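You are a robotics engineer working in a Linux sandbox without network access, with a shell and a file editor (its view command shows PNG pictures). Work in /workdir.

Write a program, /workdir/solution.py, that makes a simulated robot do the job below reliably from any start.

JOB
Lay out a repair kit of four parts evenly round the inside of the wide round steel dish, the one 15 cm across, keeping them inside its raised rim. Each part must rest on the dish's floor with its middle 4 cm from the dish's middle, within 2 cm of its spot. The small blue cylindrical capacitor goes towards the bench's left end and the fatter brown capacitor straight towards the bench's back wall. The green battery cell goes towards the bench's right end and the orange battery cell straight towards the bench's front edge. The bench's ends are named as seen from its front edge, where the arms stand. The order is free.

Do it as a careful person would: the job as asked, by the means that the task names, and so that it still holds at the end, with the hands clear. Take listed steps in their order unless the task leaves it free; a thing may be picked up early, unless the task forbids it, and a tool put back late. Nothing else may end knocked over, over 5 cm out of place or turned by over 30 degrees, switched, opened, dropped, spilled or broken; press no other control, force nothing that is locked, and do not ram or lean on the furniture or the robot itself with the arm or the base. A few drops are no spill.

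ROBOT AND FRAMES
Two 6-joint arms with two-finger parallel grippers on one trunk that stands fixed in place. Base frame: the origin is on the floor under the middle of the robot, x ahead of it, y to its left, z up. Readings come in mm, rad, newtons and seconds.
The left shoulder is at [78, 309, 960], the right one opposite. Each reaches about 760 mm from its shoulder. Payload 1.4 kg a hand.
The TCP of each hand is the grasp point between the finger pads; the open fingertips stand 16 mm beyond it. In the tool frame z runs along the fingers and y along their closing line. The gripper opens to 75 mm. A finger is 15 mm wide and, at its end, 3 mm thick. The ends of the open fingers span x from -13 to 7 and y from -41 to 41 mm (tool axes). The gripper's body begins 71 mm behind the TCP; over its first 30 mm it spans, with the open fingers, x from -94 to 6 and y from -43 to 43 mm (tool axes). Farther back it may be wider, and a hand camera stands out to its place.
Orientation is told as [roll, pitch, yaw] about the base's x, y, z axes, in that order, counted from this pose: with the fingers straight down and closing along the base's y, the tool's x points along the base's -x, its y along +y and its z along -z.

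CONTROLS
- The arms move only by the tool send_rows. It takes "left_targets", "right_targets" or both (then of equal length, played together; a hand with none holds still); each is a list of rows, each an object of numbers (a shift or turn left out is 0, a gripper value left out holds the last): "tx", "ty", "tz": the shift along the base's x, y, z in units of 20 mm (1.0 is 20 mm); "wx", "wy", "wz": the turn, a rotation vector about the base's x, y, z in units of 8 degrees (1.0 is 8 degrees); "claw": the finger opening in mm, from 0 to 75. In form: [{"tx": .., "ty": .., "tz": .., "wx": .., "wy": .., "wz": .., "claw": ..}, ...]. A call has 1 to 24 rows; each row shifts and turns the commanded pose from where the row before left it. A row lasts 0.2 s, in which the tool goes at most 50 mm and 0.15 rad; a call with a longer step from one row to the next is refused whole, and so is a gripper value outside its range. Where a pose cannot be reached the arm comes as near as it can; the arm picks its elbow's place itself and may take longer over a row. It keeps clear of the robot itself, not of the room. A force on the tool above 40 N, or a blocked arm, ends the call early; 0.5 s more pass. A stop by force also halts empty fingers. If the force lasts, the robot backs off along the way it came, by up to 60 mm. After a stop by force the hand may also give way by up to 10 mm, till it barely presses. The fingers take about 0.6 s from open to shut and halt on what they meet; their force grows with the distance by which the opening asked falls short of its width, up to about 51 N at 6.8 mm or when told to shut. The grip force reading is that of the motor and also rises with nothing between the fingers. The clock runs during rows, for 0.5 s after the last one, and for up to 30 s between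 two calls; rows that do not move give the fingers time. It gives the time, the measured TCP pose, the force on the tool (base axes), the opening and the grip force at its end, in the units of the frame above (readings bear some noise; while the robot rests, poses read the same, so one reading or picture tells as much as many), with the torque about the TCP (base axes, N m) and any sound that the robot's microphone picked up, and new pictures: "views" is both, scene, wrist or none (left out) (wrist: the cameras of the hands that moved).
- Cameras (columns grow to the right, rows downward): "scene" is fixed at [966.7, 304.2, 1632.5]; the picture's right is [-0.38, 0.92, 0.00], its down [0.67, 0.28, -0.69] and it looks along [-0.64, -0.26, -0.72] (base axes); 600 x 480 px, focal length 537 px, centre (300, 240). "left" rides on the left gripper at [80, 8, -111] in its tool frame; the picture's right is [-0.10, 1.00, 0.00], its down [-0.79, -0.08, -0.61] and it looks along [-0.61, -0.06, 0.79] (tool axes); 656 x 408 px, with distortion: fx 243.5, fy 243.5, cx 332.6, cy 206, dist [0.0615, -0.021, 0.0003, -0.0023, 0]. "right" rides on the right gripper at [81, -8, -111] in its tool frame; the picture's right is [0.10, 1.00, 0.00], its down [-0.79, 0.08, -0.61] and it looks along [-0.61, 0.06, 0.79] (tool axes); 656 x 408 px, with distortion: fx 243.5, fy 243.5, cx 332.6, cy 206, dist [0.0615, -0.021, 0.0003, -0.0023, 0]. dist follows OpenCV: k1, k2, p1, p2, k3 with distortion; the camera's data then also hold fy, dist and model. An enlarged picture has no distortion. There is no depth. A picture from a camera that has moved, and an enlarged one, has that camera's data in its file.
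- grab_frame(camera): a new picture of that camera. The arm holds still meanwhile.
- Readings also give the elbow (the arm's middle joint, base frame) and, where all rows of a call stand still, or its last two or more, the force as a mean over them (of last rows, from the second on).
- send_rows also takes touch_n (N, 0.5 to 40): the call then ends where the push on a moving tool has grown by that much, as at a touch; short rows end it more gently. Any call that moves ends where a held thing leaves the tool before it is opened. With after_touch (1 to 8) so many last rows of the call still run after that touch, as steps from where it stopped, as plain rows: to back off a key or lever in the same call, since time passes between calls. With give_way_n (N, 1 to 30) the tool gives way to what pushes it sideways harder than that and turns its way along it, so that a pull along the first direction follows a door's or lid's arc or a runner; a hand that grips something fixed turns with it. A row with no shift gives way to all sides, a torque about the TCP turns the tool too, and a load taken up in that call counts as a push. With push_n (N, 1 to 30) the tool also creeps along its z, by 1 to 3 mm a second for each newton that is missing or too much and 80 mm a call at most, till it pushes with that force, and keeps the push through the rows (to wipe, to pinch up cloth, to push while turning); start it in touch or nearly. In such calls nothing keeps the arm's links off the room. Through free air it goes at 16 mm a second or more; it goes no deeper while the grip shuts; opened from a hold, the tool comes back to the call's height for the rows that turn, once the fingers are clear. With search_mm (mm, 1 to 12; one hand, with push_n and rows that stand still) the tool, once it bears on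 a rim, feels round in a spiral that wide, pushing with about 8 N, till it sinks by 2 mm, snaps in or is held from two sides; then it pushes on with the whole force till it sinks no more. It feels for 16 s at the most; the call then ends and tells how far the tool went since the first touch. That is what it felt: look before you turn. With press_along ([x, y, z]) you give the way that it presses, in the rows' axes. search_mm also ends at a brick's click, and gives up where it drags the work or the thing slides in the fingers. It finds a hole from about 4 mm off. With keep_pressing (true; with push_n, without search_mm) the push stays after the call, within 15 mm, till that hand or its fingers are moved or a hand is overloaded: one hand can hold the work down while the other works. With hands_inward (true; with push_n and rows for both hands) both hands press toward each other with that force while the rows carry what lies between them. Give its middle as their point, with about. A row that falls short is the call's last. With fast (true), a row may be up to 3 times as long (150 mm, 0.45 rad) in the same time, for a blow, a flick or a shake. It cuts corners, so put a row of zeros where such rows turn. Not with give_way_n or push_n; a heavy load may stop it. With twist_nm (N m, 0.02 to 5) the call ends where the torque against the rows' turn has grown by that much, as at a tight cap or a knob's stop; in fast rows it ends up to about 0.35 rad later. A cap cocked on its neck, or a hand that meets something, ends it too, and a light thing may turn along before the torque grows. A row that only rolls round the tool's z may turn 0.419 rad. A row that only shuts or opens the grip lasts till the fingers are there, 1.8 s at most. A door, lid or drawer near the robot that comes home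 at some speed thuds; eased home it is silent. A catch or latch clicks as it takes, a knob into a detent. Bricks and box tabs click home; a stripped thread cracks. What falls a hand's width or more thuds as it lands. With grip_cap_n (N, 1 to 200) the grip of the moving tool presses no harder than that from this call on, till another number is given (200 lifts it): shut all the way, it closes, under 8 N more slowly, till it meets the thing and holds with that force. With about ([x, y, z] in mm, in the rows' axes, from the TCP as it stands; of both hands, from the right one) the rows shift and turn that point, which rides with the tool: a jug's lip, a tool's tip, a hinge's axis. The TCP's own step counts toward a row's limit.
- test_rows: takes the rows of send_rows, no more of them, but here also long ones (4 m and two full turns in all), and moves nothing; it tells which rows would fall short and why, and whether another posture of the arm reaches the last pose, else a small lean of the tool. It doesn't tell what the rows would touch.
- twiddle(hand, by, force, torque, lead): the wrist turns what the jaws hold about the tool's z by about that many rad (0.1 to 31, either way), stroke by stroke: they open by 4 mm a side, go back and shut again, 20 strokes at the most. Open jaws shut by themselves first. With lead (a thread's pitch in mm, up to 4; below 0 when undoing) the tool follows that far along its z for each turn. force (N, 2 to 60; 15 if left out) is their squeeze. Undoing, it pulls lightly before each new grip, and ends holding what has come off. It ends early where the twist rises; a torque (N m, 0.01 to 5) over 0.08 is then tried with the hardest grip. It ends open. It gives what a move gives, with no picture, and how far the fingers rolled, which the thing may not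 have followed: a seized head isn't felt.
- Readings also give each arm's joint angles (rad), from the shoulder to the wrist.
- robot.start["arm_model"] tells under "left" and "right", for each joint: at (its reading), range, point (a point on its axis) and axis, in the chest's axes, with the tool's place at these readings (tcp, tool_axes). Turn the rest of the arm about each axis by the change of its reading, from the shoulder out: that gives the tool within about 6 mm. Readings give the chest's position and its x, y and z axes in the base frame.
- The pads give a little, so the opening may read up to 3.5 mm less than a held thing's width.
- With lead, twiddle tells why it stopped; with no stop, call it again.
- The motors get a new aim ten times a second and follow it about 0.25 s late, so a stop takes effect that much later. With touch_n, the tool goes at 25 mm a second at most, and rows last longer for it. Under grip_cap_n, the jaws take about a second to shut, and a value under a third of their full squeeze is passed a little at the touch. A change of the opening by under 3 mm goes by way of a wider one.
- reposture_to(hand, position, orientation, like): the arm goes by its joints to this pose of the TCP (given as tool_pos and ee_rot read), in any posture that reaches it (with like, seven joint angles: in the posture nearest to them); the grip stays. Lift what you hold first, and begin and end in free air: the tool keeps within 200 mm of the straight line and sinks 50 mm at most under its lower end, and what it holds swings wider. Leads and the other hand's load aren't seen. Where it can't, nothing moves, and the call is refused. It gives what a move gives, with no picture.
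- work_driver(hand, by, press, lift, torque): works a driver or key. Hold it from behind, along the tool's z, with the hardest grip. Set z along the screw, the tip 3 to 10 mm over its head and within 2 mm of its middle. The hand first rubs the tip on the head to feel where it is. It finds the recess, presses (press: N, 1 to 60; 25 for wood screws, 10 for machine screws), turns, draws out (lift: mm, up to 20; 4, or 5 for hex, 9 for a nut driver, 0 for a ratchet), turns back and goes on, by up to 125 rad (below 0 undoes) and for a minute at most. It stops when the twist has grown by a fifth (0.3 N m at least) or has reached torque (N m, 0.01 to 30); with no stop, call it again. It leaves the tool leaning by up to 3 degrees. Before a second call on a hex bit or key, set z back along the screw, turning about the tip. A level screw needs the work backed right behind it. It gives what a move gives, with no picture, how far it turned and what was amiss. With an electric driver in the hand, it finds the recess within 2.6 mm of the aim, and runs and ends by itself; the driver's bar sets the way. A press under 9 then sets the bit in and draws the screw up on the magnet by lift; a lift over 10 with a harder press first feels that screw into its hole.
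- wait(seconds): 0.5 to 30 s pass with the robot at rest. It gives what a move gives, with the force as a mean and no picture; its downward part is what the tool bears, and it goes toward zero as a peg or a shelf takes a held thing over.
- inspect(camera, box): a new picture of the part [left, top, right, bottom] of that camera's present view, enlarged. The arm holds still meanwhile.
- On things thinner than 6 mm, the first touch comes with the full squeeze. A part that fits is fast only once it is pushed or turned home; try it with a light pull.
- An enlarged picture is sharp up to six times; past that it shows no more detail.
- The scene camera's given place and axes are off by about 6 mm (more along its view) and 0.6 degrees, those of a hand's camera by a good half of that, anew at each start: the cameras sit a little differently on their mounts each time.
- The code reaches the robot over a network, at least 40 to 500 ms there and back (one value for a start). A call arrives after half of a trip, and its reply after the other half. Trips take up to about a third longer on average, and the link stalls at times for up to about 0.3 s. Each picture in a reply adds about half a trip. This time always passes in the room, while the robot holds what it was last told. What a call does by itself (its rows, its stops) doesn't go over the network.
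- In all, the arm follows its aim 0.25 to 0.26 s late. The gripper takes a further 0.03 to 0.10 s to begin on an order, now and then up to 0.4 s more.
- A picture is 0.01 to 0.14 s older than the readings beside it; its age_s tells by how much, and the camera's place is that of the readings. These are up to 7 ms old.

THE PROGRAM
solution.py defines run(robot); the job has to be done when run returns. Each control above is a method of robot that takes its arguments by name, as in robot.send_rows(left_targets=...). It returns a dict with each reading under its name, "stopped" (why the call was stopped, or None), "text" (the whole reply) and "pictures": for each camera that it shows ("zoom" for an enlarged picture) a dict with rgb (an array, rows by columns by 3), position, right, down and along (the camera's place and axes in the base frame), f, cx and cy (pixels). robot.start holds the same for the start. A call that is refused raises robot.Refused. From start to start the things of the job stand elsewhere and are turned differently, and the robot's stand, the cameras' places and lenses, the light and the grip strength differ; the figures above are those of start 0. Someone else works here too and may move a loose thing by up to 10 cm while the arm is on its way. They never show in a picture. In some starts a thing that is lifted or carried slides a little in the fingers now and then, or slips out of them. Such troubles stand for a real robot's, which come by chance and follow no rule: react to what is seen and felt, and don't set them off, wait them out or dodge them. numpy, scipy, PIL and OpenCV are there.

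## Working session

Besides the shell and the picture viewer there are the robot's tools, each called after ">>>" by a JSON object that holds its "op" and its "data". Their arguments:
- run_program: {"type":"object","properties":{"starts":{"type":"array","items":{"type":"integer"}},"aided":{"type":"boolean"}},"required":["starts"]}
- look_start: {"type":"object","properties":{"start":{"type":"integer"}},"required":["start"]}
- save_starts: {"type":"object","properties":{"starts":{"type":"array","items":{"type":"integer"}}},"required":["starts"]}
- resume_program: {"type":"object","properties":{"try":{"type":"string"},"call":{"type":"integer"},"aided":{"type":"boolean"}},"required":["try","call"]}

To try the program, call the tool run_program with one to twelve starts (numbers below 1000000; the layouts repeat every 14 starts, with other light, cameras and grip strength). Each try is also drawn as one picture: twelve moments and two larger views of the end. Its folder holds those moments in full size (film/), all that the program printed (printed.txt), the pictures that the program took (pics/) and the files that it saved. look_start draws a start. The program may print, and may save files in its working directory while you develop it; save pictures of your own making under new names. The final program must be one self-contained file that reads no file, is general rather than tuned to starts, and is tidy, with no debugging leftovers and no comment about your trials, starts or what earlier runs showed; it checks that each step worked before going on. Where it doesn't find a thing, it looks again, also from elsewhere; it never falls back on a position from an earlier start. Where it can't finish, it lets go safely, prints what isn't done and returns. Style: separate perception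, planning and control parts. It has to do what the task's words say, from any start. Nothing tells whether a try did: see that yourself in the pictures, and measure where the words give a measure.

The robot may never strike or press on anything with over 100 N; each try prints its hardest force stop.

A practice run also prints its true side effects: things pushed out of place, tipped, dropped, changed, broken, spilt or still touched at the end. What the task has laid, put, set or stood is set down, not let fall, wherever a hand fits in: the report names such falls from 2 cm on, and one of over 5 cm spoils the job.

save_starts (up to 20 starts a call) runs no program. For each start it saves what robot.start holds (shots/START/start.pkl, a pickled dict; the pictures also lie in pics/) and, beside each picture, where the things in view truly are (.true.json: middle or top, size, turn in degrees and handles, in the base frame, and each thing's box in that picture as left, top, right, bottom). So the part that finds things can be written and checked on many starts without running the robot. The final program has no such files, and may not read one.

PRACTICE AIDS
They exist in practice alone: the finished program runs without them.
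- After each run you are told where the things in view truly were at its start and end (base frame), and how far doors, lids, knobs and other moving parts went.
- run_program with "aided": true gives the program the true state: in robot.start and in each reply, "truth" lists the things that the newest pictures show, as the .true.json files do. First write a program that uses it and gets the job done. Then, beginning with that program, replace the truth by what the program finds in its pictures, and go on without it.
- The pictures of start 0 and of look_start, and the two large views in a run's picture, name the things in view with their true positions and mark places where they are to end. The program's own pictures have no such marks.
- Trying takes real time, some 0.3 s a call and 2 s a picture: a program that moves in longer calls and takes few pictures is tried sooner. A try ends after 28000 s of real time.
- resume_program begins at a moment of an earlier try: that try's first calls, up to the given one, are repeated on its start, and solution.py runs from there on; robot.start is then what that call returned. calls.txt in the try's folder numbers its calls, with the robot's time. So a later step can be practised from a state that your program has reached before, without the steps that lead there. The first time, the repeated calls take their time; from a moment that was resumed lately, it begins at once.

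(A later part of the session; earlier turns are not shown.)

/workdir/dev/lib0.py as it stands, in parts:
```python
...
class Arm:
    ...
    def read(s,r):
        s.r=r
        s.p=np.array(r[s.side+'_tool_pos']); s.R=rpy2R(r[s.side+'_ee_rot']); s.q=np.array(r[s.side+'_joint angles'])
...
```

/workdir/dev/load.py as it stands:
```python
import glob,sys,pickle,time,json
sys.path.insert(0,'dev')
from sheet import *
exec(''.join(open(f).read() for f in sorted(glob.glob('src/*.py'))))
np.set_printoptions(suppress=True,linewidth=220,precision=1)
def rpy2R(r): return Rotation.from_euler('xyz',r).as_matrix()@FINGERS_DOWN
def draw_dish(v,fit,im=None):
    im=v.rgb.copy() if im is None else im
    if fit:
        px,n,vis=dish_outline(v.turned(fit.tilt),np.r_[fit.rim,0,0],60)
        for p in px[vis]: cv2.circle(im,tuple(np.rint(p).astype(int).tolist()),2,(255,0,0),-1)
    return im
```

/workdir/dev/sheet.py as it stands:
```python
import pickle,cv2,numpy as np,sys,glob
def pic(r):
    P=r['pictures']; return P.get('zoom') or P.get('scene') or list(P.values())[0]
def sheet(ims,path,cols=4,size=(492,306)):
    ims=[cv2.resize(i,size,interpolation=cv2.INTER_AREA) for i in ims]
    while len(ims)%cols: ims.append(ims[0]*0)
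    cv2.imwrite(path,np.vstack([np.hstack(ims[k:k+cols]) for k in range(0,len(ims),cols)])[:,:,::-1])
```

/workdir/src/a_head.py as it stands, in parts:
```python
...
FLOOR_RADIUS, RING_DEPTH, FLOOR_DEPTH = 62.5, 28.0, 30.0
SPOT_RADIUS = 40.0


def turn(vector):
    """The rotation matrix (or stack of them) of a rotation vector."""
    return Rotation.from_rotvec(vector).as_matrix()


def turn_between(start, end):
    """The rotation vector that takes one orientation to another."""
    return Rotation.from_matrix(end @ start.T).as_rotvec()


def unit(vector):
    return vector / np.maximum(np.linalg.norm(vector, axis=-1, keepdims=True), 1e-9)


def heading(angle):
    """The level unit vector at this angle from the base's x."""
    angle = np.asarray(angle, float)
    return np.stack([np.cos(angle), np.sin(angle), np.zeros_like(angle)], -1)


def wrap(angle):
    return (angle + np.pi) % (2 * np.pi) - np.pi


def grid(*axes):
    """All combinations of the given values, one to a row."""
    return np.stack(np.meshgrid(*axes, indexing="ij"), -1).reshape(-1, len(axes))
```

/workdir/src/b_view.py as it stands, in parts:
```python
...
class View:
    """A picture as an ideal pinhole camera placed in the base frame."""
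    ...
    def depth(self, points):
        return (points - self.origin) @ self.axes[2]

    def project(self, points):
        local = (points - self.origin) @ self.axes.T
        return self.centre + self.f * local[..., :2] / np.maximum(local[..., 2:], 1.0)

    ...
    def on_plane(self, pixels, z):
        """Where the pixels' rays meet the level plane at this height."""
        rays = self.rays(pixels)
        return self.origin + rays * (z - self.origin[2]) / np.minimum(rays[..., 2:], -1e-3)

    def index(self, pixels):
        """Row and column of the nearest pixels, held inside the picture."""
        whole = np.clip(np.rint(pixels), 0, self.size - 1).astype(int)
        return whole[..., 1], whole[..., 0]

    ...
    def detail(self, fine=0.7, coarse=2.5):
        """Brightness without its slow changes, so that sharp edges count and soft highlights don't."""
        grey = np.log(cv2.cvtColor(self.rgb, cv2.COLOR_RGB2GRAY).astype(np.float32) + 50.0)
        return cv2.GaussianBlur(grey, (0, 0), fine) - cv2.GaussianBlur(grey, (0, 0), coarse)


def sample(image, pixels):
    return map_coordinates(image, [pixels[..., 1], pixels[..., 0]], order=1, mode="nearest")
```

```bash
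cd /workdir; cat > dev/an6.py <<'E'
exec(open('dev/load.py').read())
def chroma(rgb):
    l=np.log(cv2.GaussianBlur(rgb.astype('f4'),(0,0),0.7)+12)
    c=np.stack([l[...,0]-(l[...,1]+l[...,2])/2,(l[...,1]-l[...,2])*0.866],-1)
    w=np.median(c.reshape(-1,2),0); c=c-w
    return np.degrees(np.arctan2(c[...,1],c[...,0])),np.linalg.norm(c,axis=-1),w
def name(T,t):
    if t['name']=='capacitor': return 'blue' if t['size'][1]<13 else 'brown'
    if t['name']=='battery cell':
        return 'green' if t['centre'][0]==min(x['centre'][0] for x in T if x['name']=='battery cell') else 'orange'
    return t['name']
S={}
def add(k,h,sa):
    m=sa>0.22
    if m.sum()<10: S.setdefault(k,[]).append([np.nan]*5); return
    h=h[m]; h0=np.degrees(np.angle(np.exp(1j*np.radians(h)).mean())); h=(h-h0+180)%360-180+h0
    S.setdefault(k,[]).append([*np.percentile(h,[10,50,90]),np.median(sa[m]),np.percentile(sa[m],90)])
for s in range(20):
    d=pickle.load(open(f'shots/{s}/start.pkl','rb'))
    T=json.load(open(f'shots/{s}/pics/000_scene.true.json'))['things']
    h,sa,w=chroma(d['pictures']['scene']['rgb'])
    for t in T:
        if 'box' in t and name(T,t) in('blue','brown','green','orange','red test probe'):
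            l,tp,r,b=np.maximum(t['box'],0); add('scene '+name(T,t),h[tp:b,l:r].ravel(),sa[tp:b,l:r].ravel())
for s in (0,4,6,9,10):
    L=pickle.load(open(f'runs/005_start{s}/log.pkl','rb'))
    T=L[0][1]['truth']
    for side,nm in(('left','capacitor'),('right','battery cell')):
        Z=[r for t,r in L if t==side+' zoom']; P=[t for t in T if t['name']==nm]
        for i,r in enumerate(Z):
            h,sa,w=chroma(pic(r)['rgb']); add('hand '+name(T,P[i//2]),h[:,250:410].ravel(),sa[:,250:410].ravel())
for k,v in sorted(S.items()):
    v=np.array(v); print(k.ljust(22),len(v),'hue10 min %.0f | hue50 %.0f..%.0f | hue90 max %.0f | sat50 %.2f..%.2f | sat90 %.2f..%.2f'%(np.nanmin(v[:,0]),np.nanmin(v[:,1]),np.nanmax(v[:,1]),np.nanmax(v[:,2]),np.nanmin(v[:,3]),np.nanmax(v[:,3]),np.nanmin(v[:,4]),np.nanmax(v[:,4])),np.isnan(v[:,0]).sum())
E
python3 dev/an6.py
```

```text
hand blue              10 hue10 min -143 | hue50 -140..-139 | hue90 max -135 | sat50 0.60..0.70 | sat90 0.77..0.85 0
hand brown             10 hue10 min 14 | hue50 18..19 | hue90 max 23 | sat50 0.45..0.57 | sat90 0.54..0.68 0
hand green             10 hue10 min 137 | hue50 143..146 | hue90 max 152 | sat50 0.44..0.52 | sat90 0.68..0.76 0
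hand orange            10 hue10 min 30 | hue50 42..46 | hue90 max 57 | sat50 0.51..0.69 | sat90 1.08..1.19 0
scene blue             20 hue10 min -140 | hue50 -138..-133 | hue90 max -129 | sat50 0.37..0.54 | sat90 0.48..0.77 0
scene brown            20 hue10 min 8 | hue50 12..18 | hue90 max 19 | sat50 0.29..0.42 | sat90 0.40..0.58 0
scene green            20 hue10 min 32 | hue50 134..145 | hue90 max 151 | sat50 0.29..0.45 | sat90 0.40..0.68 0
scene orange           20 hue10 min 23 | hue50 29..42 | hue90 max 145 | sat50 0.33..0.56 | sat90 0.57..0.95 0
scene red test probe   4 hue10 min -5 | hue50 -3..-1 | hue90 max 0 | sat50 0.65..0.80 | sat90 0.91..1.14 0
```

```bash
cd /workdir; python3 - <<'E'
s=open('src/a_head.py').read()
s=s.replace('''SPOT_RADIUS = 40.0

''','''SPOT_RADIUS = 40.0

# A finger in the tool frame: its tip's corner on the camera's side and, by height
# above the tip, how thick it is and where its back edge lies.
TIP = np.array([7.0, 0.0, 16.0])
FINGER_HEIGHT = np.array([0.0, 18.0, 27.0, 55.0, 78.0])
FINGER_THICKNESS = np.array([1.5, 5.0, 6.7, 17.0, 25.0])
FINGER_BACK = np.array([-7.0, -25.0, -32.0, -55.0, -92.0])


@dataclass(frozen=True)
class Kind:
    """A part of the kit: a coloured cylinder with a tail of wire leads or a white band."""
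    name: str
    hues: tuple      # degrees, in the opponent colour plane
    radius: float
    sleeve: float    # length of the coloured cylinder
    tail: float      # length of what sticks out beyond it
    leads: bool
    spot: float      # heading of its spot from the dish's middle


KIT = (
    Kind("blue capacitor", (-153, -122), 6.25, 25.0, 18.0, True, np.pi / 2),
    Kind("brown capacitor", (6, 27), 7.75, 31.0, 18.0, True, 0.0),
    Kind("green cell", (126, 158), 7.1, 42.0, 8.0, False, -np.pi / 2),
    Kind("orange cell", (26, 70), 7.1, 42.0, 8.0, False, np.pi),
)

''')
s+='''def finger_edges(opening, heights):
    """Tool-frame points up the fingers' outer edges, as [finger, front or back edge, height, xyz]."""
    heights = np.asarray(heights, float)
    outer = opening / 2 + np.interp(heights, FINGER_HEIGHT, FINGER_THICKNESS)
    front, back = np.full_like(heights, TIP[0]), np.interp(heights, FINGER_HEIGHT, FINGER_BACK)
    return np.array([[np.stack([x, side * outer, TIP[2] - heights], -1) for x in (front, back)] for side in (-1, 1)])


'''
open('src/a_head.py','w').write(s)
E
cat > src/d_part.py <<'E'
@dataclass
class Part:
    """Where a part lies."""
    kind: Kind
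    centre: np.ndarray   # of the coloured cylinder
    axis: np.ndarray     # points to the tail
    error: float = 0.0   # how far the fitted outline misses the blob, in mm
    tail_sure: bool = False

    @property
    def middle(self):
        """Its middle: that of its length, or with thin leads nearer that of its body."""
        share = 0.35 if self.kind.leads else 0.5
        return self.centre + self.axis * self.kind.tail * share * self.tail_sure

    def spine(self, count=9):
        """Points along its axis from end to end, and its radius at each."""
        kind = self.kind
        along = np.linspace(-kind.sleeve / 2, kind.sleeve / 2 + kind.tail, count)
        radii = np.where(kind.leads & (along > kind.sleeve / 2 + 2), 4.0, kind.radius)
        return self.centre[..., None, :] + along[:, None] * self.axis[..., None, :], radii


SUPPORT_DIRECTIONS = heading(np.linspace(0, 2 * np.pi, 36, endpoint=False))[:, :2]


def colour_mask(view, kind):
    """The pixels of the part's hue, with the picture's colour cast taken out."""
    logs = np.log(cv2.GaussianBlur(view.rgb.astype(np.float32), (0, 0), 0.7) + 12.0)
    red, green, blue = np.moveaxis(logs, -1, 0)
    chroma = np.stack([red - (green + blue) / 2, 0.866 * (green - blue)], -1)
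    chroma -= np.median(chroma[::3, ::3].reshape(-1, 2), 0)
    hue = np.degrees(np.arctan2(chroma[..., 1], chroma[..., 0]))
    strong = np.linalg.norm(chroma, axis=-1) > 0.24
    return (strong & (hue > kind.hues[0]) & (hue < kind.hues[1])).astype(np.uint8)


def colour_blobs(view, kind, scale):
    """Pixel lists of the patches of the part's hue, joined across print and highlights."""
    mask = colour_mask(view, kind)
    if scale > 2.5:
        mask = cv2.morphologyEx(mask, cv2.MORPH_OPEN, np.ones((2, 2), np.uint8))
    gap = 2 * int(np.clip(0.3 * kind.radius * scale, 1, 20)) + 1
    joined = cv2.morphologyEx(mask, cv2.MORPH_CLOSE, cv2.getStructuringElement(cv2.MORPH_ELLIPSE, (gap, gap)))
    count, labels, stats, _ = cv2.connectedComponentsWithStats(joined)
    return [np.argwhere(labels == k)[:, ::-1].astype(float)
            for k in range(1, count) if stats[k, cv2.CC_STAT_AREA] >= 12]


def across_axis(view, centre, axis):
    """Unit vectors square to the axis: the one that faces the camera, and the one across the view."""
    sight = view.origin - centre
    facing = unit(sight - axis * (sight @ axis))
    return facing, np.cross(axis, facing)


def sleeve_outline(view, kind, centre, axis):
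    """Pixels on the two ends of the coloured cylinder; a white band hides the back of its end."""
    facing, across = across_axis(view, centre, axis)
    ends = []
    for side in (-1, 1):
        angles = np.linspace(-1, 1, 25) * (np.pi if side < 0 or kind.leads else np.pi / 2)
        ring = np.outer(np.cos(angles), facing) + np.outer(np.sin(angles), across)
        ends.append(centre + side * axis * kind.sleeve / 2 + kind.radius * ring)
    return view.project(np.vstack(ends))


def tail_evidence(view, kind, centre, axis):
    """How much the picture looks like leads or a white band beyond this end of the cylinder."""
    facing, across = across_axis(view, centre, axis)
    end = centre + axis * kind.sleeve / 2
    if kind.leads:
        spots = grid(np.linspace(7, 12, 6), np.linspace(-6, 6, 61))
        lines = sample(view.detail(), view.project(end + spots @ np.array([axis, across]))).reshape(6, -1)
        return 8 * np.median(lines.max(1))
    spots = grid(np.linspace(2, 5, 4), np.linspace(-0.8, 0.8, 7))
    band = end + np.outer(spots[:, 0], axis) + kind.radius * (
        np.outer(np.cos(spots[:, 1]), facing) + np.outer(np.sin(spots[:, 1]), across))
    return 2 * np.log(np.median(sample(view.rgb.min(-1).astype(np.float32), view.project(band))) + 20)


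def fit_outline(view, kind, blob, place, start, spread):
    """Fits the cylinder to a blob. place turns the free values into its centre and axis."""
    reach = (blob @ SUPPORT_DIRECTIONS.T).max(0) + 0.3
    scale = view.f / view.depth(place(start)[0])
    noise = 0.25 + 0.5 / scale

    def misses(values):
        return ((sleeve_outline(view, kind, *place(values)) @ SUPPORT_DIRECTIONS.T).max(0) - reach) / scale

    values = least_squares(lambda values: np.r_[0.5 * misses(values) / noise, (values - start) / spread],
                           start, loss="soft_l1", x_scale=np.minimum(spread, 10.0), max_nfev=30).x
    return Part(kind, *place(values), error=float(np.sqrt(np.mean(misses(values) ** 2))))


def fit_lying_part(view, kind, blob, floor, floor_spread):
    """Fits a part lying level at about this floor height to a blob."""
    def place(values):
        return values[:3], heading(values[3])

    centre = view.on_plane(blob.mean(0), floor + kind.radius)
    flat = view.on_plane(blob, floor + kind.radius)[:, :2] - centre[:2]
    long_way = np.linalg.eigh(flat.T @ flat)[1][:, 1]
    angle = np.arctan2(long_way[1], long_way[0])
    spread = np.array([60.0, 60.0, floor_spread, 3.0])
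    best = min((fit_outline(view, kind, blob, place, np.r_[centre, angle + swing], spread)
                for swing in (0.0, -0.7, 0.7)), key=lambda part: part.error)
    flipped = replace(best, axis=-best.axis)
    if not kind.leads:
        start = np.r_[best.centre[:2], centre[2], np.arctan2(-best.axis[1], -best.axis[0])]
        flipped = fit_outline(view, kind, blob, place, start, spread)
    lead = np.subtract(*(tail_evidence(view, kind, part.centre, part.axis) for part in (best, flipped)))
    return replace(best if lead > 0 else flipped, tail_sure=bool(abs(lead) > 0.5))


def find_parts(view, kind, near, radius, floor, floor_spread):
    """Blobs within radius of a point that have the part's colour, size and shape, the best first."""
    found = []
    for blob in colour_blobs(view, kind, view.f / max(view.depth(near), 80.0)):
        centre = view.on_plane(blob.mean(0), floor + kind.radius)
        if np.linalg.norm((centre - near)[:2]) > radius or view.depth(centre) < 40:
            continue
        scale = view.f / view.depth(centre)
        if not 0.22 < len(blob) / (2 * kind.radius * kind.sleeve * scale ** 2) < 2.6:
            continue
        part = fit_lying_part(view, kind, blob, floor, floor_spread)
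        if part.error < 1.2 + 0.8 / scale and abs(part.centre[2] - kind.radius - floor) < 3 * floor_spread + 2:
            found.append(part)
    return sorted(found, key=lambda part: part.error)


def find_camera_shift(view, tcp, axes, opening):
    """How far the hand's camera sits from its given place (tool frame), by the fingers' outline.

    Also returns the share of the outline at which the finger is darker than what lies behind.
    """
    heights = np.linspace(1.5, 36, 24)
    sides = finger_edges(opening, heights)[:, 0]
    ends = finger_edges(opening - 1.2, np.zeros(6))[:, 0]
    points = np.concatenate([sides, ends], 1)
    outward = np.zeros_like(points)
    outward[:, :len(heights), 1] = [[-0.5], [0.5]]
    outward[:, len(heights):, 2] = 1.0
    grey = np.log(cv2.GaussianBlur(view.rgb.mean(-1, dtype=np.float32), (0, 0), 1.0) + 10.0)

    def contrast(shifts, gap):
        outside, inside = (
            grey[view.index(view.project(tcp + ((points + way * gap * outward).reshape(-1, 3) - shifts[:, None]) @ axes.T))]
            for way in (1, -1))
        return np.tanh((outside - inside) / 0.25)

    shift = np.zeros(3)
    for half, step, gap in ((10.0, 0.8, 1.5), (1.6, 0.2, 0.7)):
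        steps = np.arange(-half, half + 0.01, step)
        trials = shift + grid(steps, steps, steps)
        shift = trials[np.argmax(contrast(trials, gap).mean(1))]
    return shift, float(np.mean(contrast(shift[None], 1.0) > 0.3))


E
cat > dev/an7.py <<'E'
exec(open('dev/load.py').read())
def kind_of(T,t):
    if t['name']=='capacitor': return KIT[0] if t['size'][1]<13 else KIT[1]
    if t['name']=='battery cell':
        return KIT[2] if t['centre'][0]==min(x['centre'][0] for x in T if x['name']=='battery cell') else KIT[3]
def draw_part(v,p,im):
    h=cv2.convexHull(np.rint(sleeve_outline(v,p.kind,p.centre,p.axis)).astype('i4')); cv2.polylines(im,[h],True,(255,255,0),1)
    a=np.rint(v.project(p.spine(2)[0])).astype(int).tolist(); cv2.line(im,a[0],a[1],(255,0,255),1); return im
if __name__=='__main__':
  ims=[]
  for s in (0,4,6,9,10):
    L=pickle.load(open(f'runs/005_start{s}/log.pkl','rb'))
    T=L[0][1]['truth']
    for side,nm in(('left','capacitor'),('right','battery cell')):
        r=[r for t,r in L if t==side+' tips'][1]
        p=np.array(r[side+'_tool_pos']) if side+'_tool_pos' in r else None
        if p is None: print(r.keys())
        Z=[(r,L[i-1][1]) for i,(t,r) in enumerate(L) if t==side+' zoom']; P=[t for t in T if t['name']==nm]
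        o=[]
        for i,(r,r0) in enumerate(Z):
            t=P[i//2]; k=kind_of(T,t); v=View(pic(r)); c=np.array(t['centre'])
            F=find_parts(v,k,c,60,850,12)
            if not F: o.append('none'); ims.append(v.rgb); continue
            f=F[0]; m=f.centre+f.axis*k.tail/2
            o.append('%s %s yaw %.0f e%.2f %d'%(k.name[:3],m-c,np.degrees(np.arctan2(f.axis[1],f.axis[0])),f.error,f.tail_sure))
            ims.append(draw_part(v,f,v.rgb.copy()))
        print(s,side,' | '.join(o))
        break_=0
  sheet([i[:,150:500] for i in ims[16:24]+ims[24:26]+ims[29:31]],'dev/a.png',cols=6,size=(320,373))
E
python3 dev/an7.py
```

```text
dict_keys(['stopped', 'text', '4.13 times; it has an f, cx and cy of its own', 'truth', 'pictures'])
0 left blu [ -4.8  -7.9 -10.4] yaw -90 e0.15 1 | blu [-5.  -7.8 -9. ] yaw -90 e0.09 1 | bro [ -5.3  -7.4 -11.8] yaw -90 e0.48 1 | bro [ -5.   -7.  -10.1] yaw -90 e0.26 1
dict_keys(['stopped', 'text', '4.13 times; it has an f, cx and cy of its own', 'truth', 'pictures'])
0 right gre [-3.5  4.7 -1. ] yaw -91 e0.09 1 | gre [-4.4  4.  -1.9] yaw -91 e0.12 1 | ora [-2.8  3.4  0.2] yaw -91 e0.09 1 | ora [-4.   2.1  0.2] yaw -91 e0.12 1
dict_keys(['stopped', 'text', '4.13 times; it has an f, cx and cy of its own', 'truth', 'pictures'])
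4 left blu [5.1 3.  0. ] yaw -92 e0.14 1 | blu [4.8 2.7 0.7] yaw -92 e0.10 1 | bro [ 4.9  2.9 -0.1] yaw -92 e0.35 1 | bro [ 4.9  1.1 -0.9] yaw -92 e0.52 1
dict_keys(['stopped', 'text', '4.13 times; it has an f, cx and cy of its own', 'truth', 'pictures'])
4 right gre [ 1.2  8.3 -3.5] yaw -93 e0.17 1 | gre [ 0.3  9.7 -3.6] yaw -92 e0.18 1 | ora [2.1 8.9 0.5] yaw -92 e0.20 1 | ora [ 1.7  8.9 -0.7] yaw -92 e0.19 1
dict_keys(['stopped', 'text', '4.13 times; it has an f, cx and cy of its own', 'truth', 'pictures'])
6 left blu [  5.9 -12.9  -1.5] yaw -90 e0.39 1 | blu [  4.4 -10.4  -0.1] yaw -90 e0.22 1 | bro [ 7.5 -7.7  3.8] yaw -90 e0.48 1 | bro [ 7.3 -5.1  5.1] yaw -89 e0.17 1
dict_keys(['stopped', 'text', '4.13 times; it has an f, cx and cy of its own', 'truth', 'pictures'])
6 right gre [-4.6 15.8 -7.5] yaw -88 e0.16 1 | gre [-2.8 17.1 -7.6] yaw -88 e0.20 1 | none | none
dict_keys(['stopped', 'text', '4.13 times; it has an f, cx and cy of its own', 'truth', 'pictures'])
9 left blu [ 5.  -4.9 -1.4] yaw -91 e0.34 1 | blu [ 2.9 -3.8 -1. ] yaw -91 e0.11 1 | bro [6.5 2.6 4.4] yaw -92 e0.22 1 | bro [4.1 1.6 3.9] yaw -92 e0.18 1
dict_keys(['stopped', 'text', '4.13 times; it has an f, cx and cy of its own', 'truth', 'pictures'])
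9 right gre [ 4.1 -2.9 -4.6] yaw -88 e0.22 1 | gre [ 3.5  0.3 -5. ] yaw -88 e0.23 1 | ora [ 4.  -3.7 -3.2] yaw -89 e0.25 1 | ora [ 3.9 -1.3 -3.1] yaw -89 e0.29 1
dict_keys(['stopped', 'text', '4.13 times; it has an f, cx and cy of its own', 'truth', 'pictures'])
10 left blu [  7.4 -17.1  -1.4] yaw -91 e0.10 1 | blu [  5.8 -15.2  -0.6] yaw -91 e0.09 1 | bro [  8.3 -19.2  -1.3] yaw -92 e0.57 1 | bro [  6.8 -18.7  -1.4] yaw -92 e0.62 1
dict_keys(['stopped', 'text', '4.13 times; it has an f, cx and cy of its own', 'truth', 'pictures'])
10 right gre [6.6 6.8 2.4] yaw -90 e0.15 1 | gre [5.4 7.6 2.2] yaw -90 e0.17 1 | ora [6.9 6.1 4.2] yaw -90 e0.13 1 | ora [5.7 6.2 4.2] yaw -90 e0.14 1
```

View /workdir/dev/a.png

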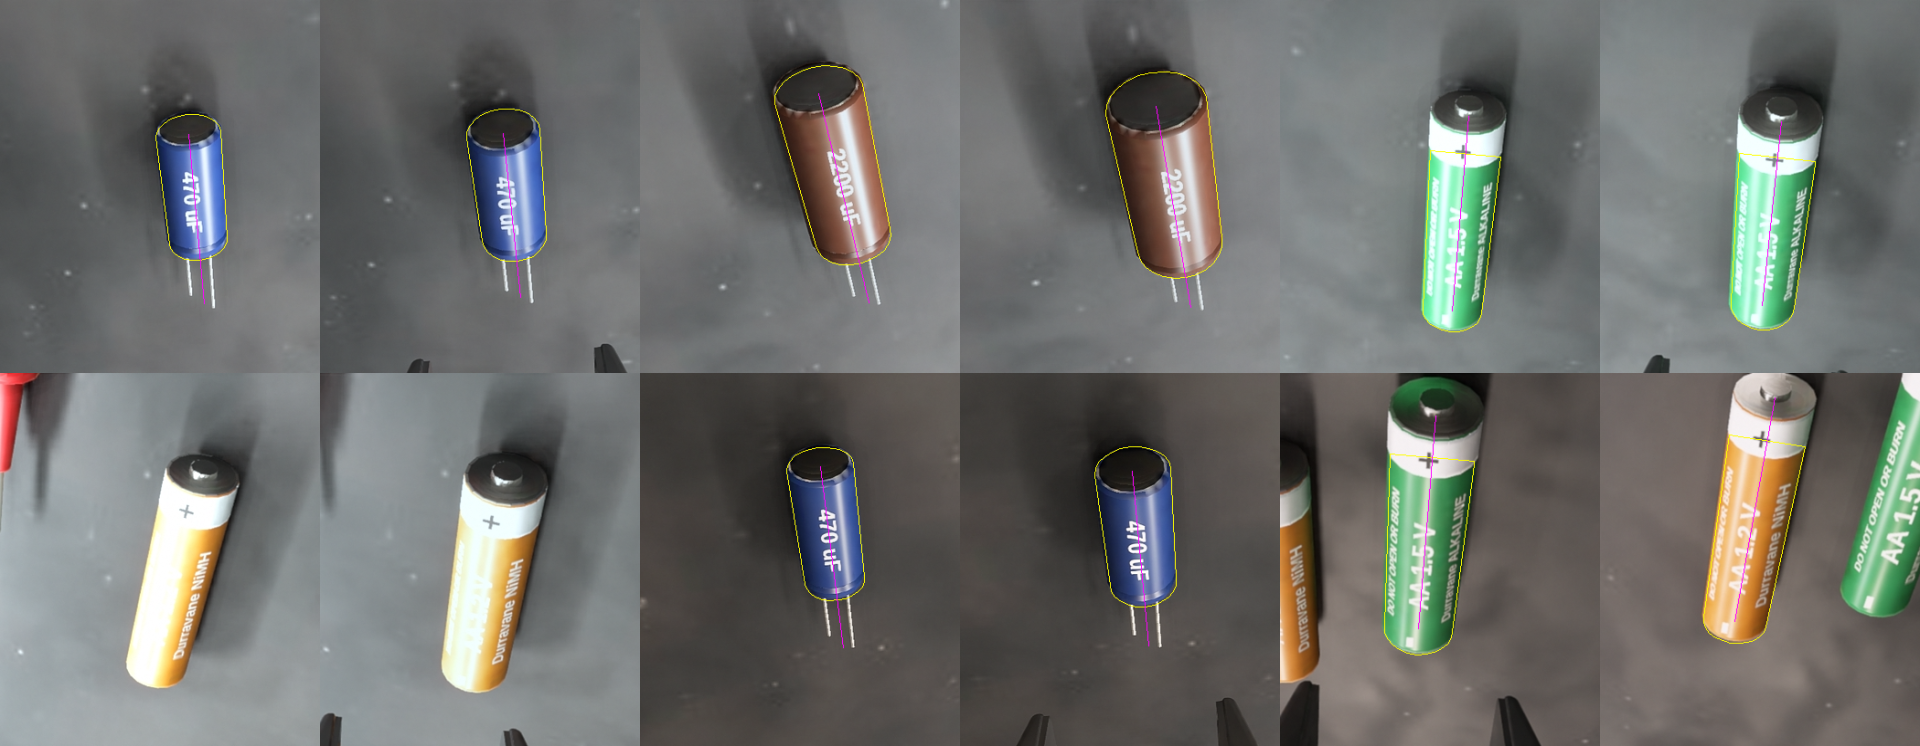

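```bash
cd /workdir; ls; ls src dev runs; wc -l src/*.py; cat src/a_head.py src/b_view.py
```

```text
dev
pics
runs
shots
solution.py
src
start0
dev:
a.png
an1.py
an2.py
an3.py
an4.py
an5.py
an6.py
an7.py
b.png
e1.py
e2.py
e3.py
e4.py
kin.py
lib0.py
load.py
ls.py
m_scene0.png
m_scene1.png
m_scene2.png
mont.py
p0.py
reach.py
sheet.py

runs:
002_start1
003_start2
004_start1
004_start3
005_start0
005_start10
005_start4
005_start6
005_start9

src:
a_head.py
b_view.py
c_dish.py
d_part.py
   92 src/a_head.py
   73 src/b_view.py
  105 src/c_dish.py
  159 src/d_part.py
  429 total
"""Lays out a repair kit of four parts round the inside of the wide steel dish.

The scene camera gives a first survey. Each part is then picked up and set down
under the eye of the hand's own camera, and heights are found by a light touch.
Lengths are in mm, angles in rad unless a name says degrees.
"""
import copy
from dataclasses import dataclass, replace

import cv2
import numpy as np
from scipy.ndimage import map_coordinates
from scipy.optimize import least_squares
from scipy.spatial.transform import Rotation

UP = np.array([0.0, 0.0, 1.0])
FINGERS_DOWN = np.diag([-1.0, 1.0, -1.0])

# The bench top's likely height, how far off that may be, and the stretch of it that is searched.
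BENCH_Z, BENCH_Z_SPREAD = 850.0, 40.0
WORK_X, WORK_Y = (280.0, 760.0), (-600.0, 600.0)

# The dish, told from the middle of its rim.
RIM_RADIUS, RIM_INNER_RADIUS, RIM_HEIGHT = 75.0, 70.0, 42.0
FLOOR_RADIUS, RING_DEPTH, FLOOR_DEPTH = 62.5, 28.0, 30.0
SPOT_RADIUS = 40.0

# A finger in the tool frame: its tip's corner on the camera's side and, by height
# above the tip, how thick it is and where its back edge lies.
TIP = np.array([7.0, 0.0, 16.0])
FINGER_HEIGHT = np.array([0.0, 18.0, 27.0, 55.0, 78.0])
FINGER_THICKNESS = np.array([1.5, 5.0, 6.7, 17.0, 25.0])
FINGER_BACK = np.array([-7.0, -25.0, -32.0, -55.0, -92.0])


@dataclass(frozen=True)
class Kind:
    """A part of the kit: a coloured cylinder with a tail of wire leads or a white band."""
    name: str
    hues: tuple      # degrees, in the opponent colour plane
    radius: float
    sleeve: float    # length of the coloured cylinder
    tail: float      # length of what sticks out beyond it
    leads: bool
    spot: float      # heading of its spot from the dish's middle


KIT = (
    Kind("blue capacitor", (-153, -122), 6.25, 25.0, 18.0, True, np.pi / 2),
    Kind("brown capacitor", (6, 27), 7.75, 31.0, 18.0, True, 0.0),
    Kind("green cell", (126, 158), 7.1, 42.0, 8.0, False, -np.pi / 2),
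    Kind("orange cell", (26, 70), 7.1, 42.0, 8.0, False, np.pi),
)


def turn(vector):
    """The rotation matrix (or stack of them) of a rotation vector."""
    return Rotation.from_rotvec(vector).as_matrix()


def turn_between(start, end):
    """The rotation vector that takes one orientation to another."""
    return Rotation.from_matrix(end @ start.T).as_rotvec()


def unit(vector):
    return vector / np.maximum(np.linalg.norm(vector, axis=-1, keepdims=True), 1e-9)


def heading(angle):
    """The level unit vector at this angle from the base's x."""
    angle = np.asarray(angle, float)
    return np.stack([np.cos(angle), np.sin(angle), np.zeros_like(angle)], -1)


def wrap(angle):
    return (angle + np.pi) % (2 * np.pi) - np.pi


def grid(*axes):
    """All combinations of the given values, one to a row."""
    return np.stack(np.meshgrid(*axes, indexing="ij"), -1).reshape(-1, len(axes))


def finger_edges(opening, heights):
    """Tool-frame points up the fingers' outer edges, as [finger, front or back edge, height, xyz]."""
    heights = np.asarray(heights, float)
    outer = opening / 2 + np.interp(heights, FINGER_HEIGHT, FINGER_THICKNESS)
    front, back = np.full_like(heights, TIP[0]), np.interp(heights, FINGER_HEIGHT, FINGER_BACK)
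    return np.array([[np.stack([x, side * outer, TIP[2] - heights], -1) for x in (front, back)] for side in (-1, 1)])


# ---------------------------------------------------------------------------
# Perception
# ---------------------------------------------------------------------------

class View:
    """A picture as an ideal pinhole camera placed in the base frame."""

    def __init__(self, picture):
        self.f = float(picture["f"])
        self.centre = np.array([picture["cx"], picture["cy"]], float) - 0.5
        self.rgb = np.ascontiguousarray(picture["rgb"])
        self.size = np.array(self.rgb.shape[1::-1])
        self.hidden = np.zeros(self.rgb.shape[:2], np.uint8)
        if picture.get("dist") is not None:
            ideal = np.array([[self.f, 0, self.centre[0]], [0, self.f, self.centre[1]], [0, 0, 1]])
            real = ideal.copy()
            real[1, 1] = picture.get("fy", self.f)
            source = cv2.initUndistortRectifyMap(real, np.array(picture["dist"], float), None, ideal,
                                                 self.size.tolist(), cv2.CV_32FC1)
            self.rgb = cv2.remap(self.rgb, *source, cv2.INTER_CUBIC, borderMode=cv2.BORDER_REPLICATE)
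            self.hidden = cv2.remap(self.hidden, *source, cv2.INTER_NEAREST, borderValue=1)
        self.origin = np.array(picture["position"], float)
        self.axes = np.array([picture["right"], picture["down"], picture["along"]], float)
        self.pivot = self.origin

    def turned(self, vector):
        """The same picture with the camera turned about its pivot, the TCP of its hand."""
        view, matrix = copy.copy(self), turn(vector)
        view.origin = self.pivot + matrix @ (self.origin - self.pivot)
        view.axes = self.axes @ matrix.T
        return view

    def depth(self, points):
        return (points - self.origin) @ self.axes[2]

    def project(self, points):
        local = (points - self.origin) @ self.axes.T
        return self.centre + self.f * local[..., :2] / np.maximum(local[..., 2:], 1.0)

    def rays(self, pixels):
        flat = (np.asarray(pixels, float) - self.centre) / self.f
        return flat @ self.axes[:2] + self.axes[2]

    def on_plane(self, pixels, z):
        """Where the pixels' rays meet the level plane at this height."""
        rays = self.rays(pixels)
        return self.origin + rays * (z - self.origin[2]) / np.minimum(rays[..., 2:], -1e-3)

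    def index(self, pixels):
        """Row and column of the nearest pixels, held inside the picture."""
        whole = np.clip(np.rint(pixels), 0, self.size - 1).astype(int)
        return whole[..., 1], whole[..., 0]

    def shows(self, pixels, margin=2):
        inside = np.all((pixels >= margin) & (pixels < self.size - margin), -1)
        return inside & (self.hidden[self.index(pixels)] == 0)

    def hide(self, points, margin=3):
        """Marks what the convex body with these corners covers as not to be trusted."""
        hull = cv2.convexHull(np.clip(self.project(points), -9000, 9000).astype(np.int32))
        cv2.fillConvexPoly(self.hidden, hull, 1)
        cv2.polylines(self.hidden, [hull], True, 1, 2 * margin)

    def detail(self, fine=0.7, coarse=2.5):
        """Brightness without its slow changes, so that sharp edges count and soft highlights don't."""
        grey = np.log(cv2.cvtColor(self.rgb, cv2.COLOR_RGB2GRAY).astype(np.float32) + 50.0)
        return cv2.GaussianBlur(grey, (0, 0), fine) - cv2.GaussianBlur(grey, (0, 0), coarse)


def sample(image, pixels):
    return map_coordinates(image, [pixels[..., 1], pixels[..., 0]], order=1, mode="nearest")
```

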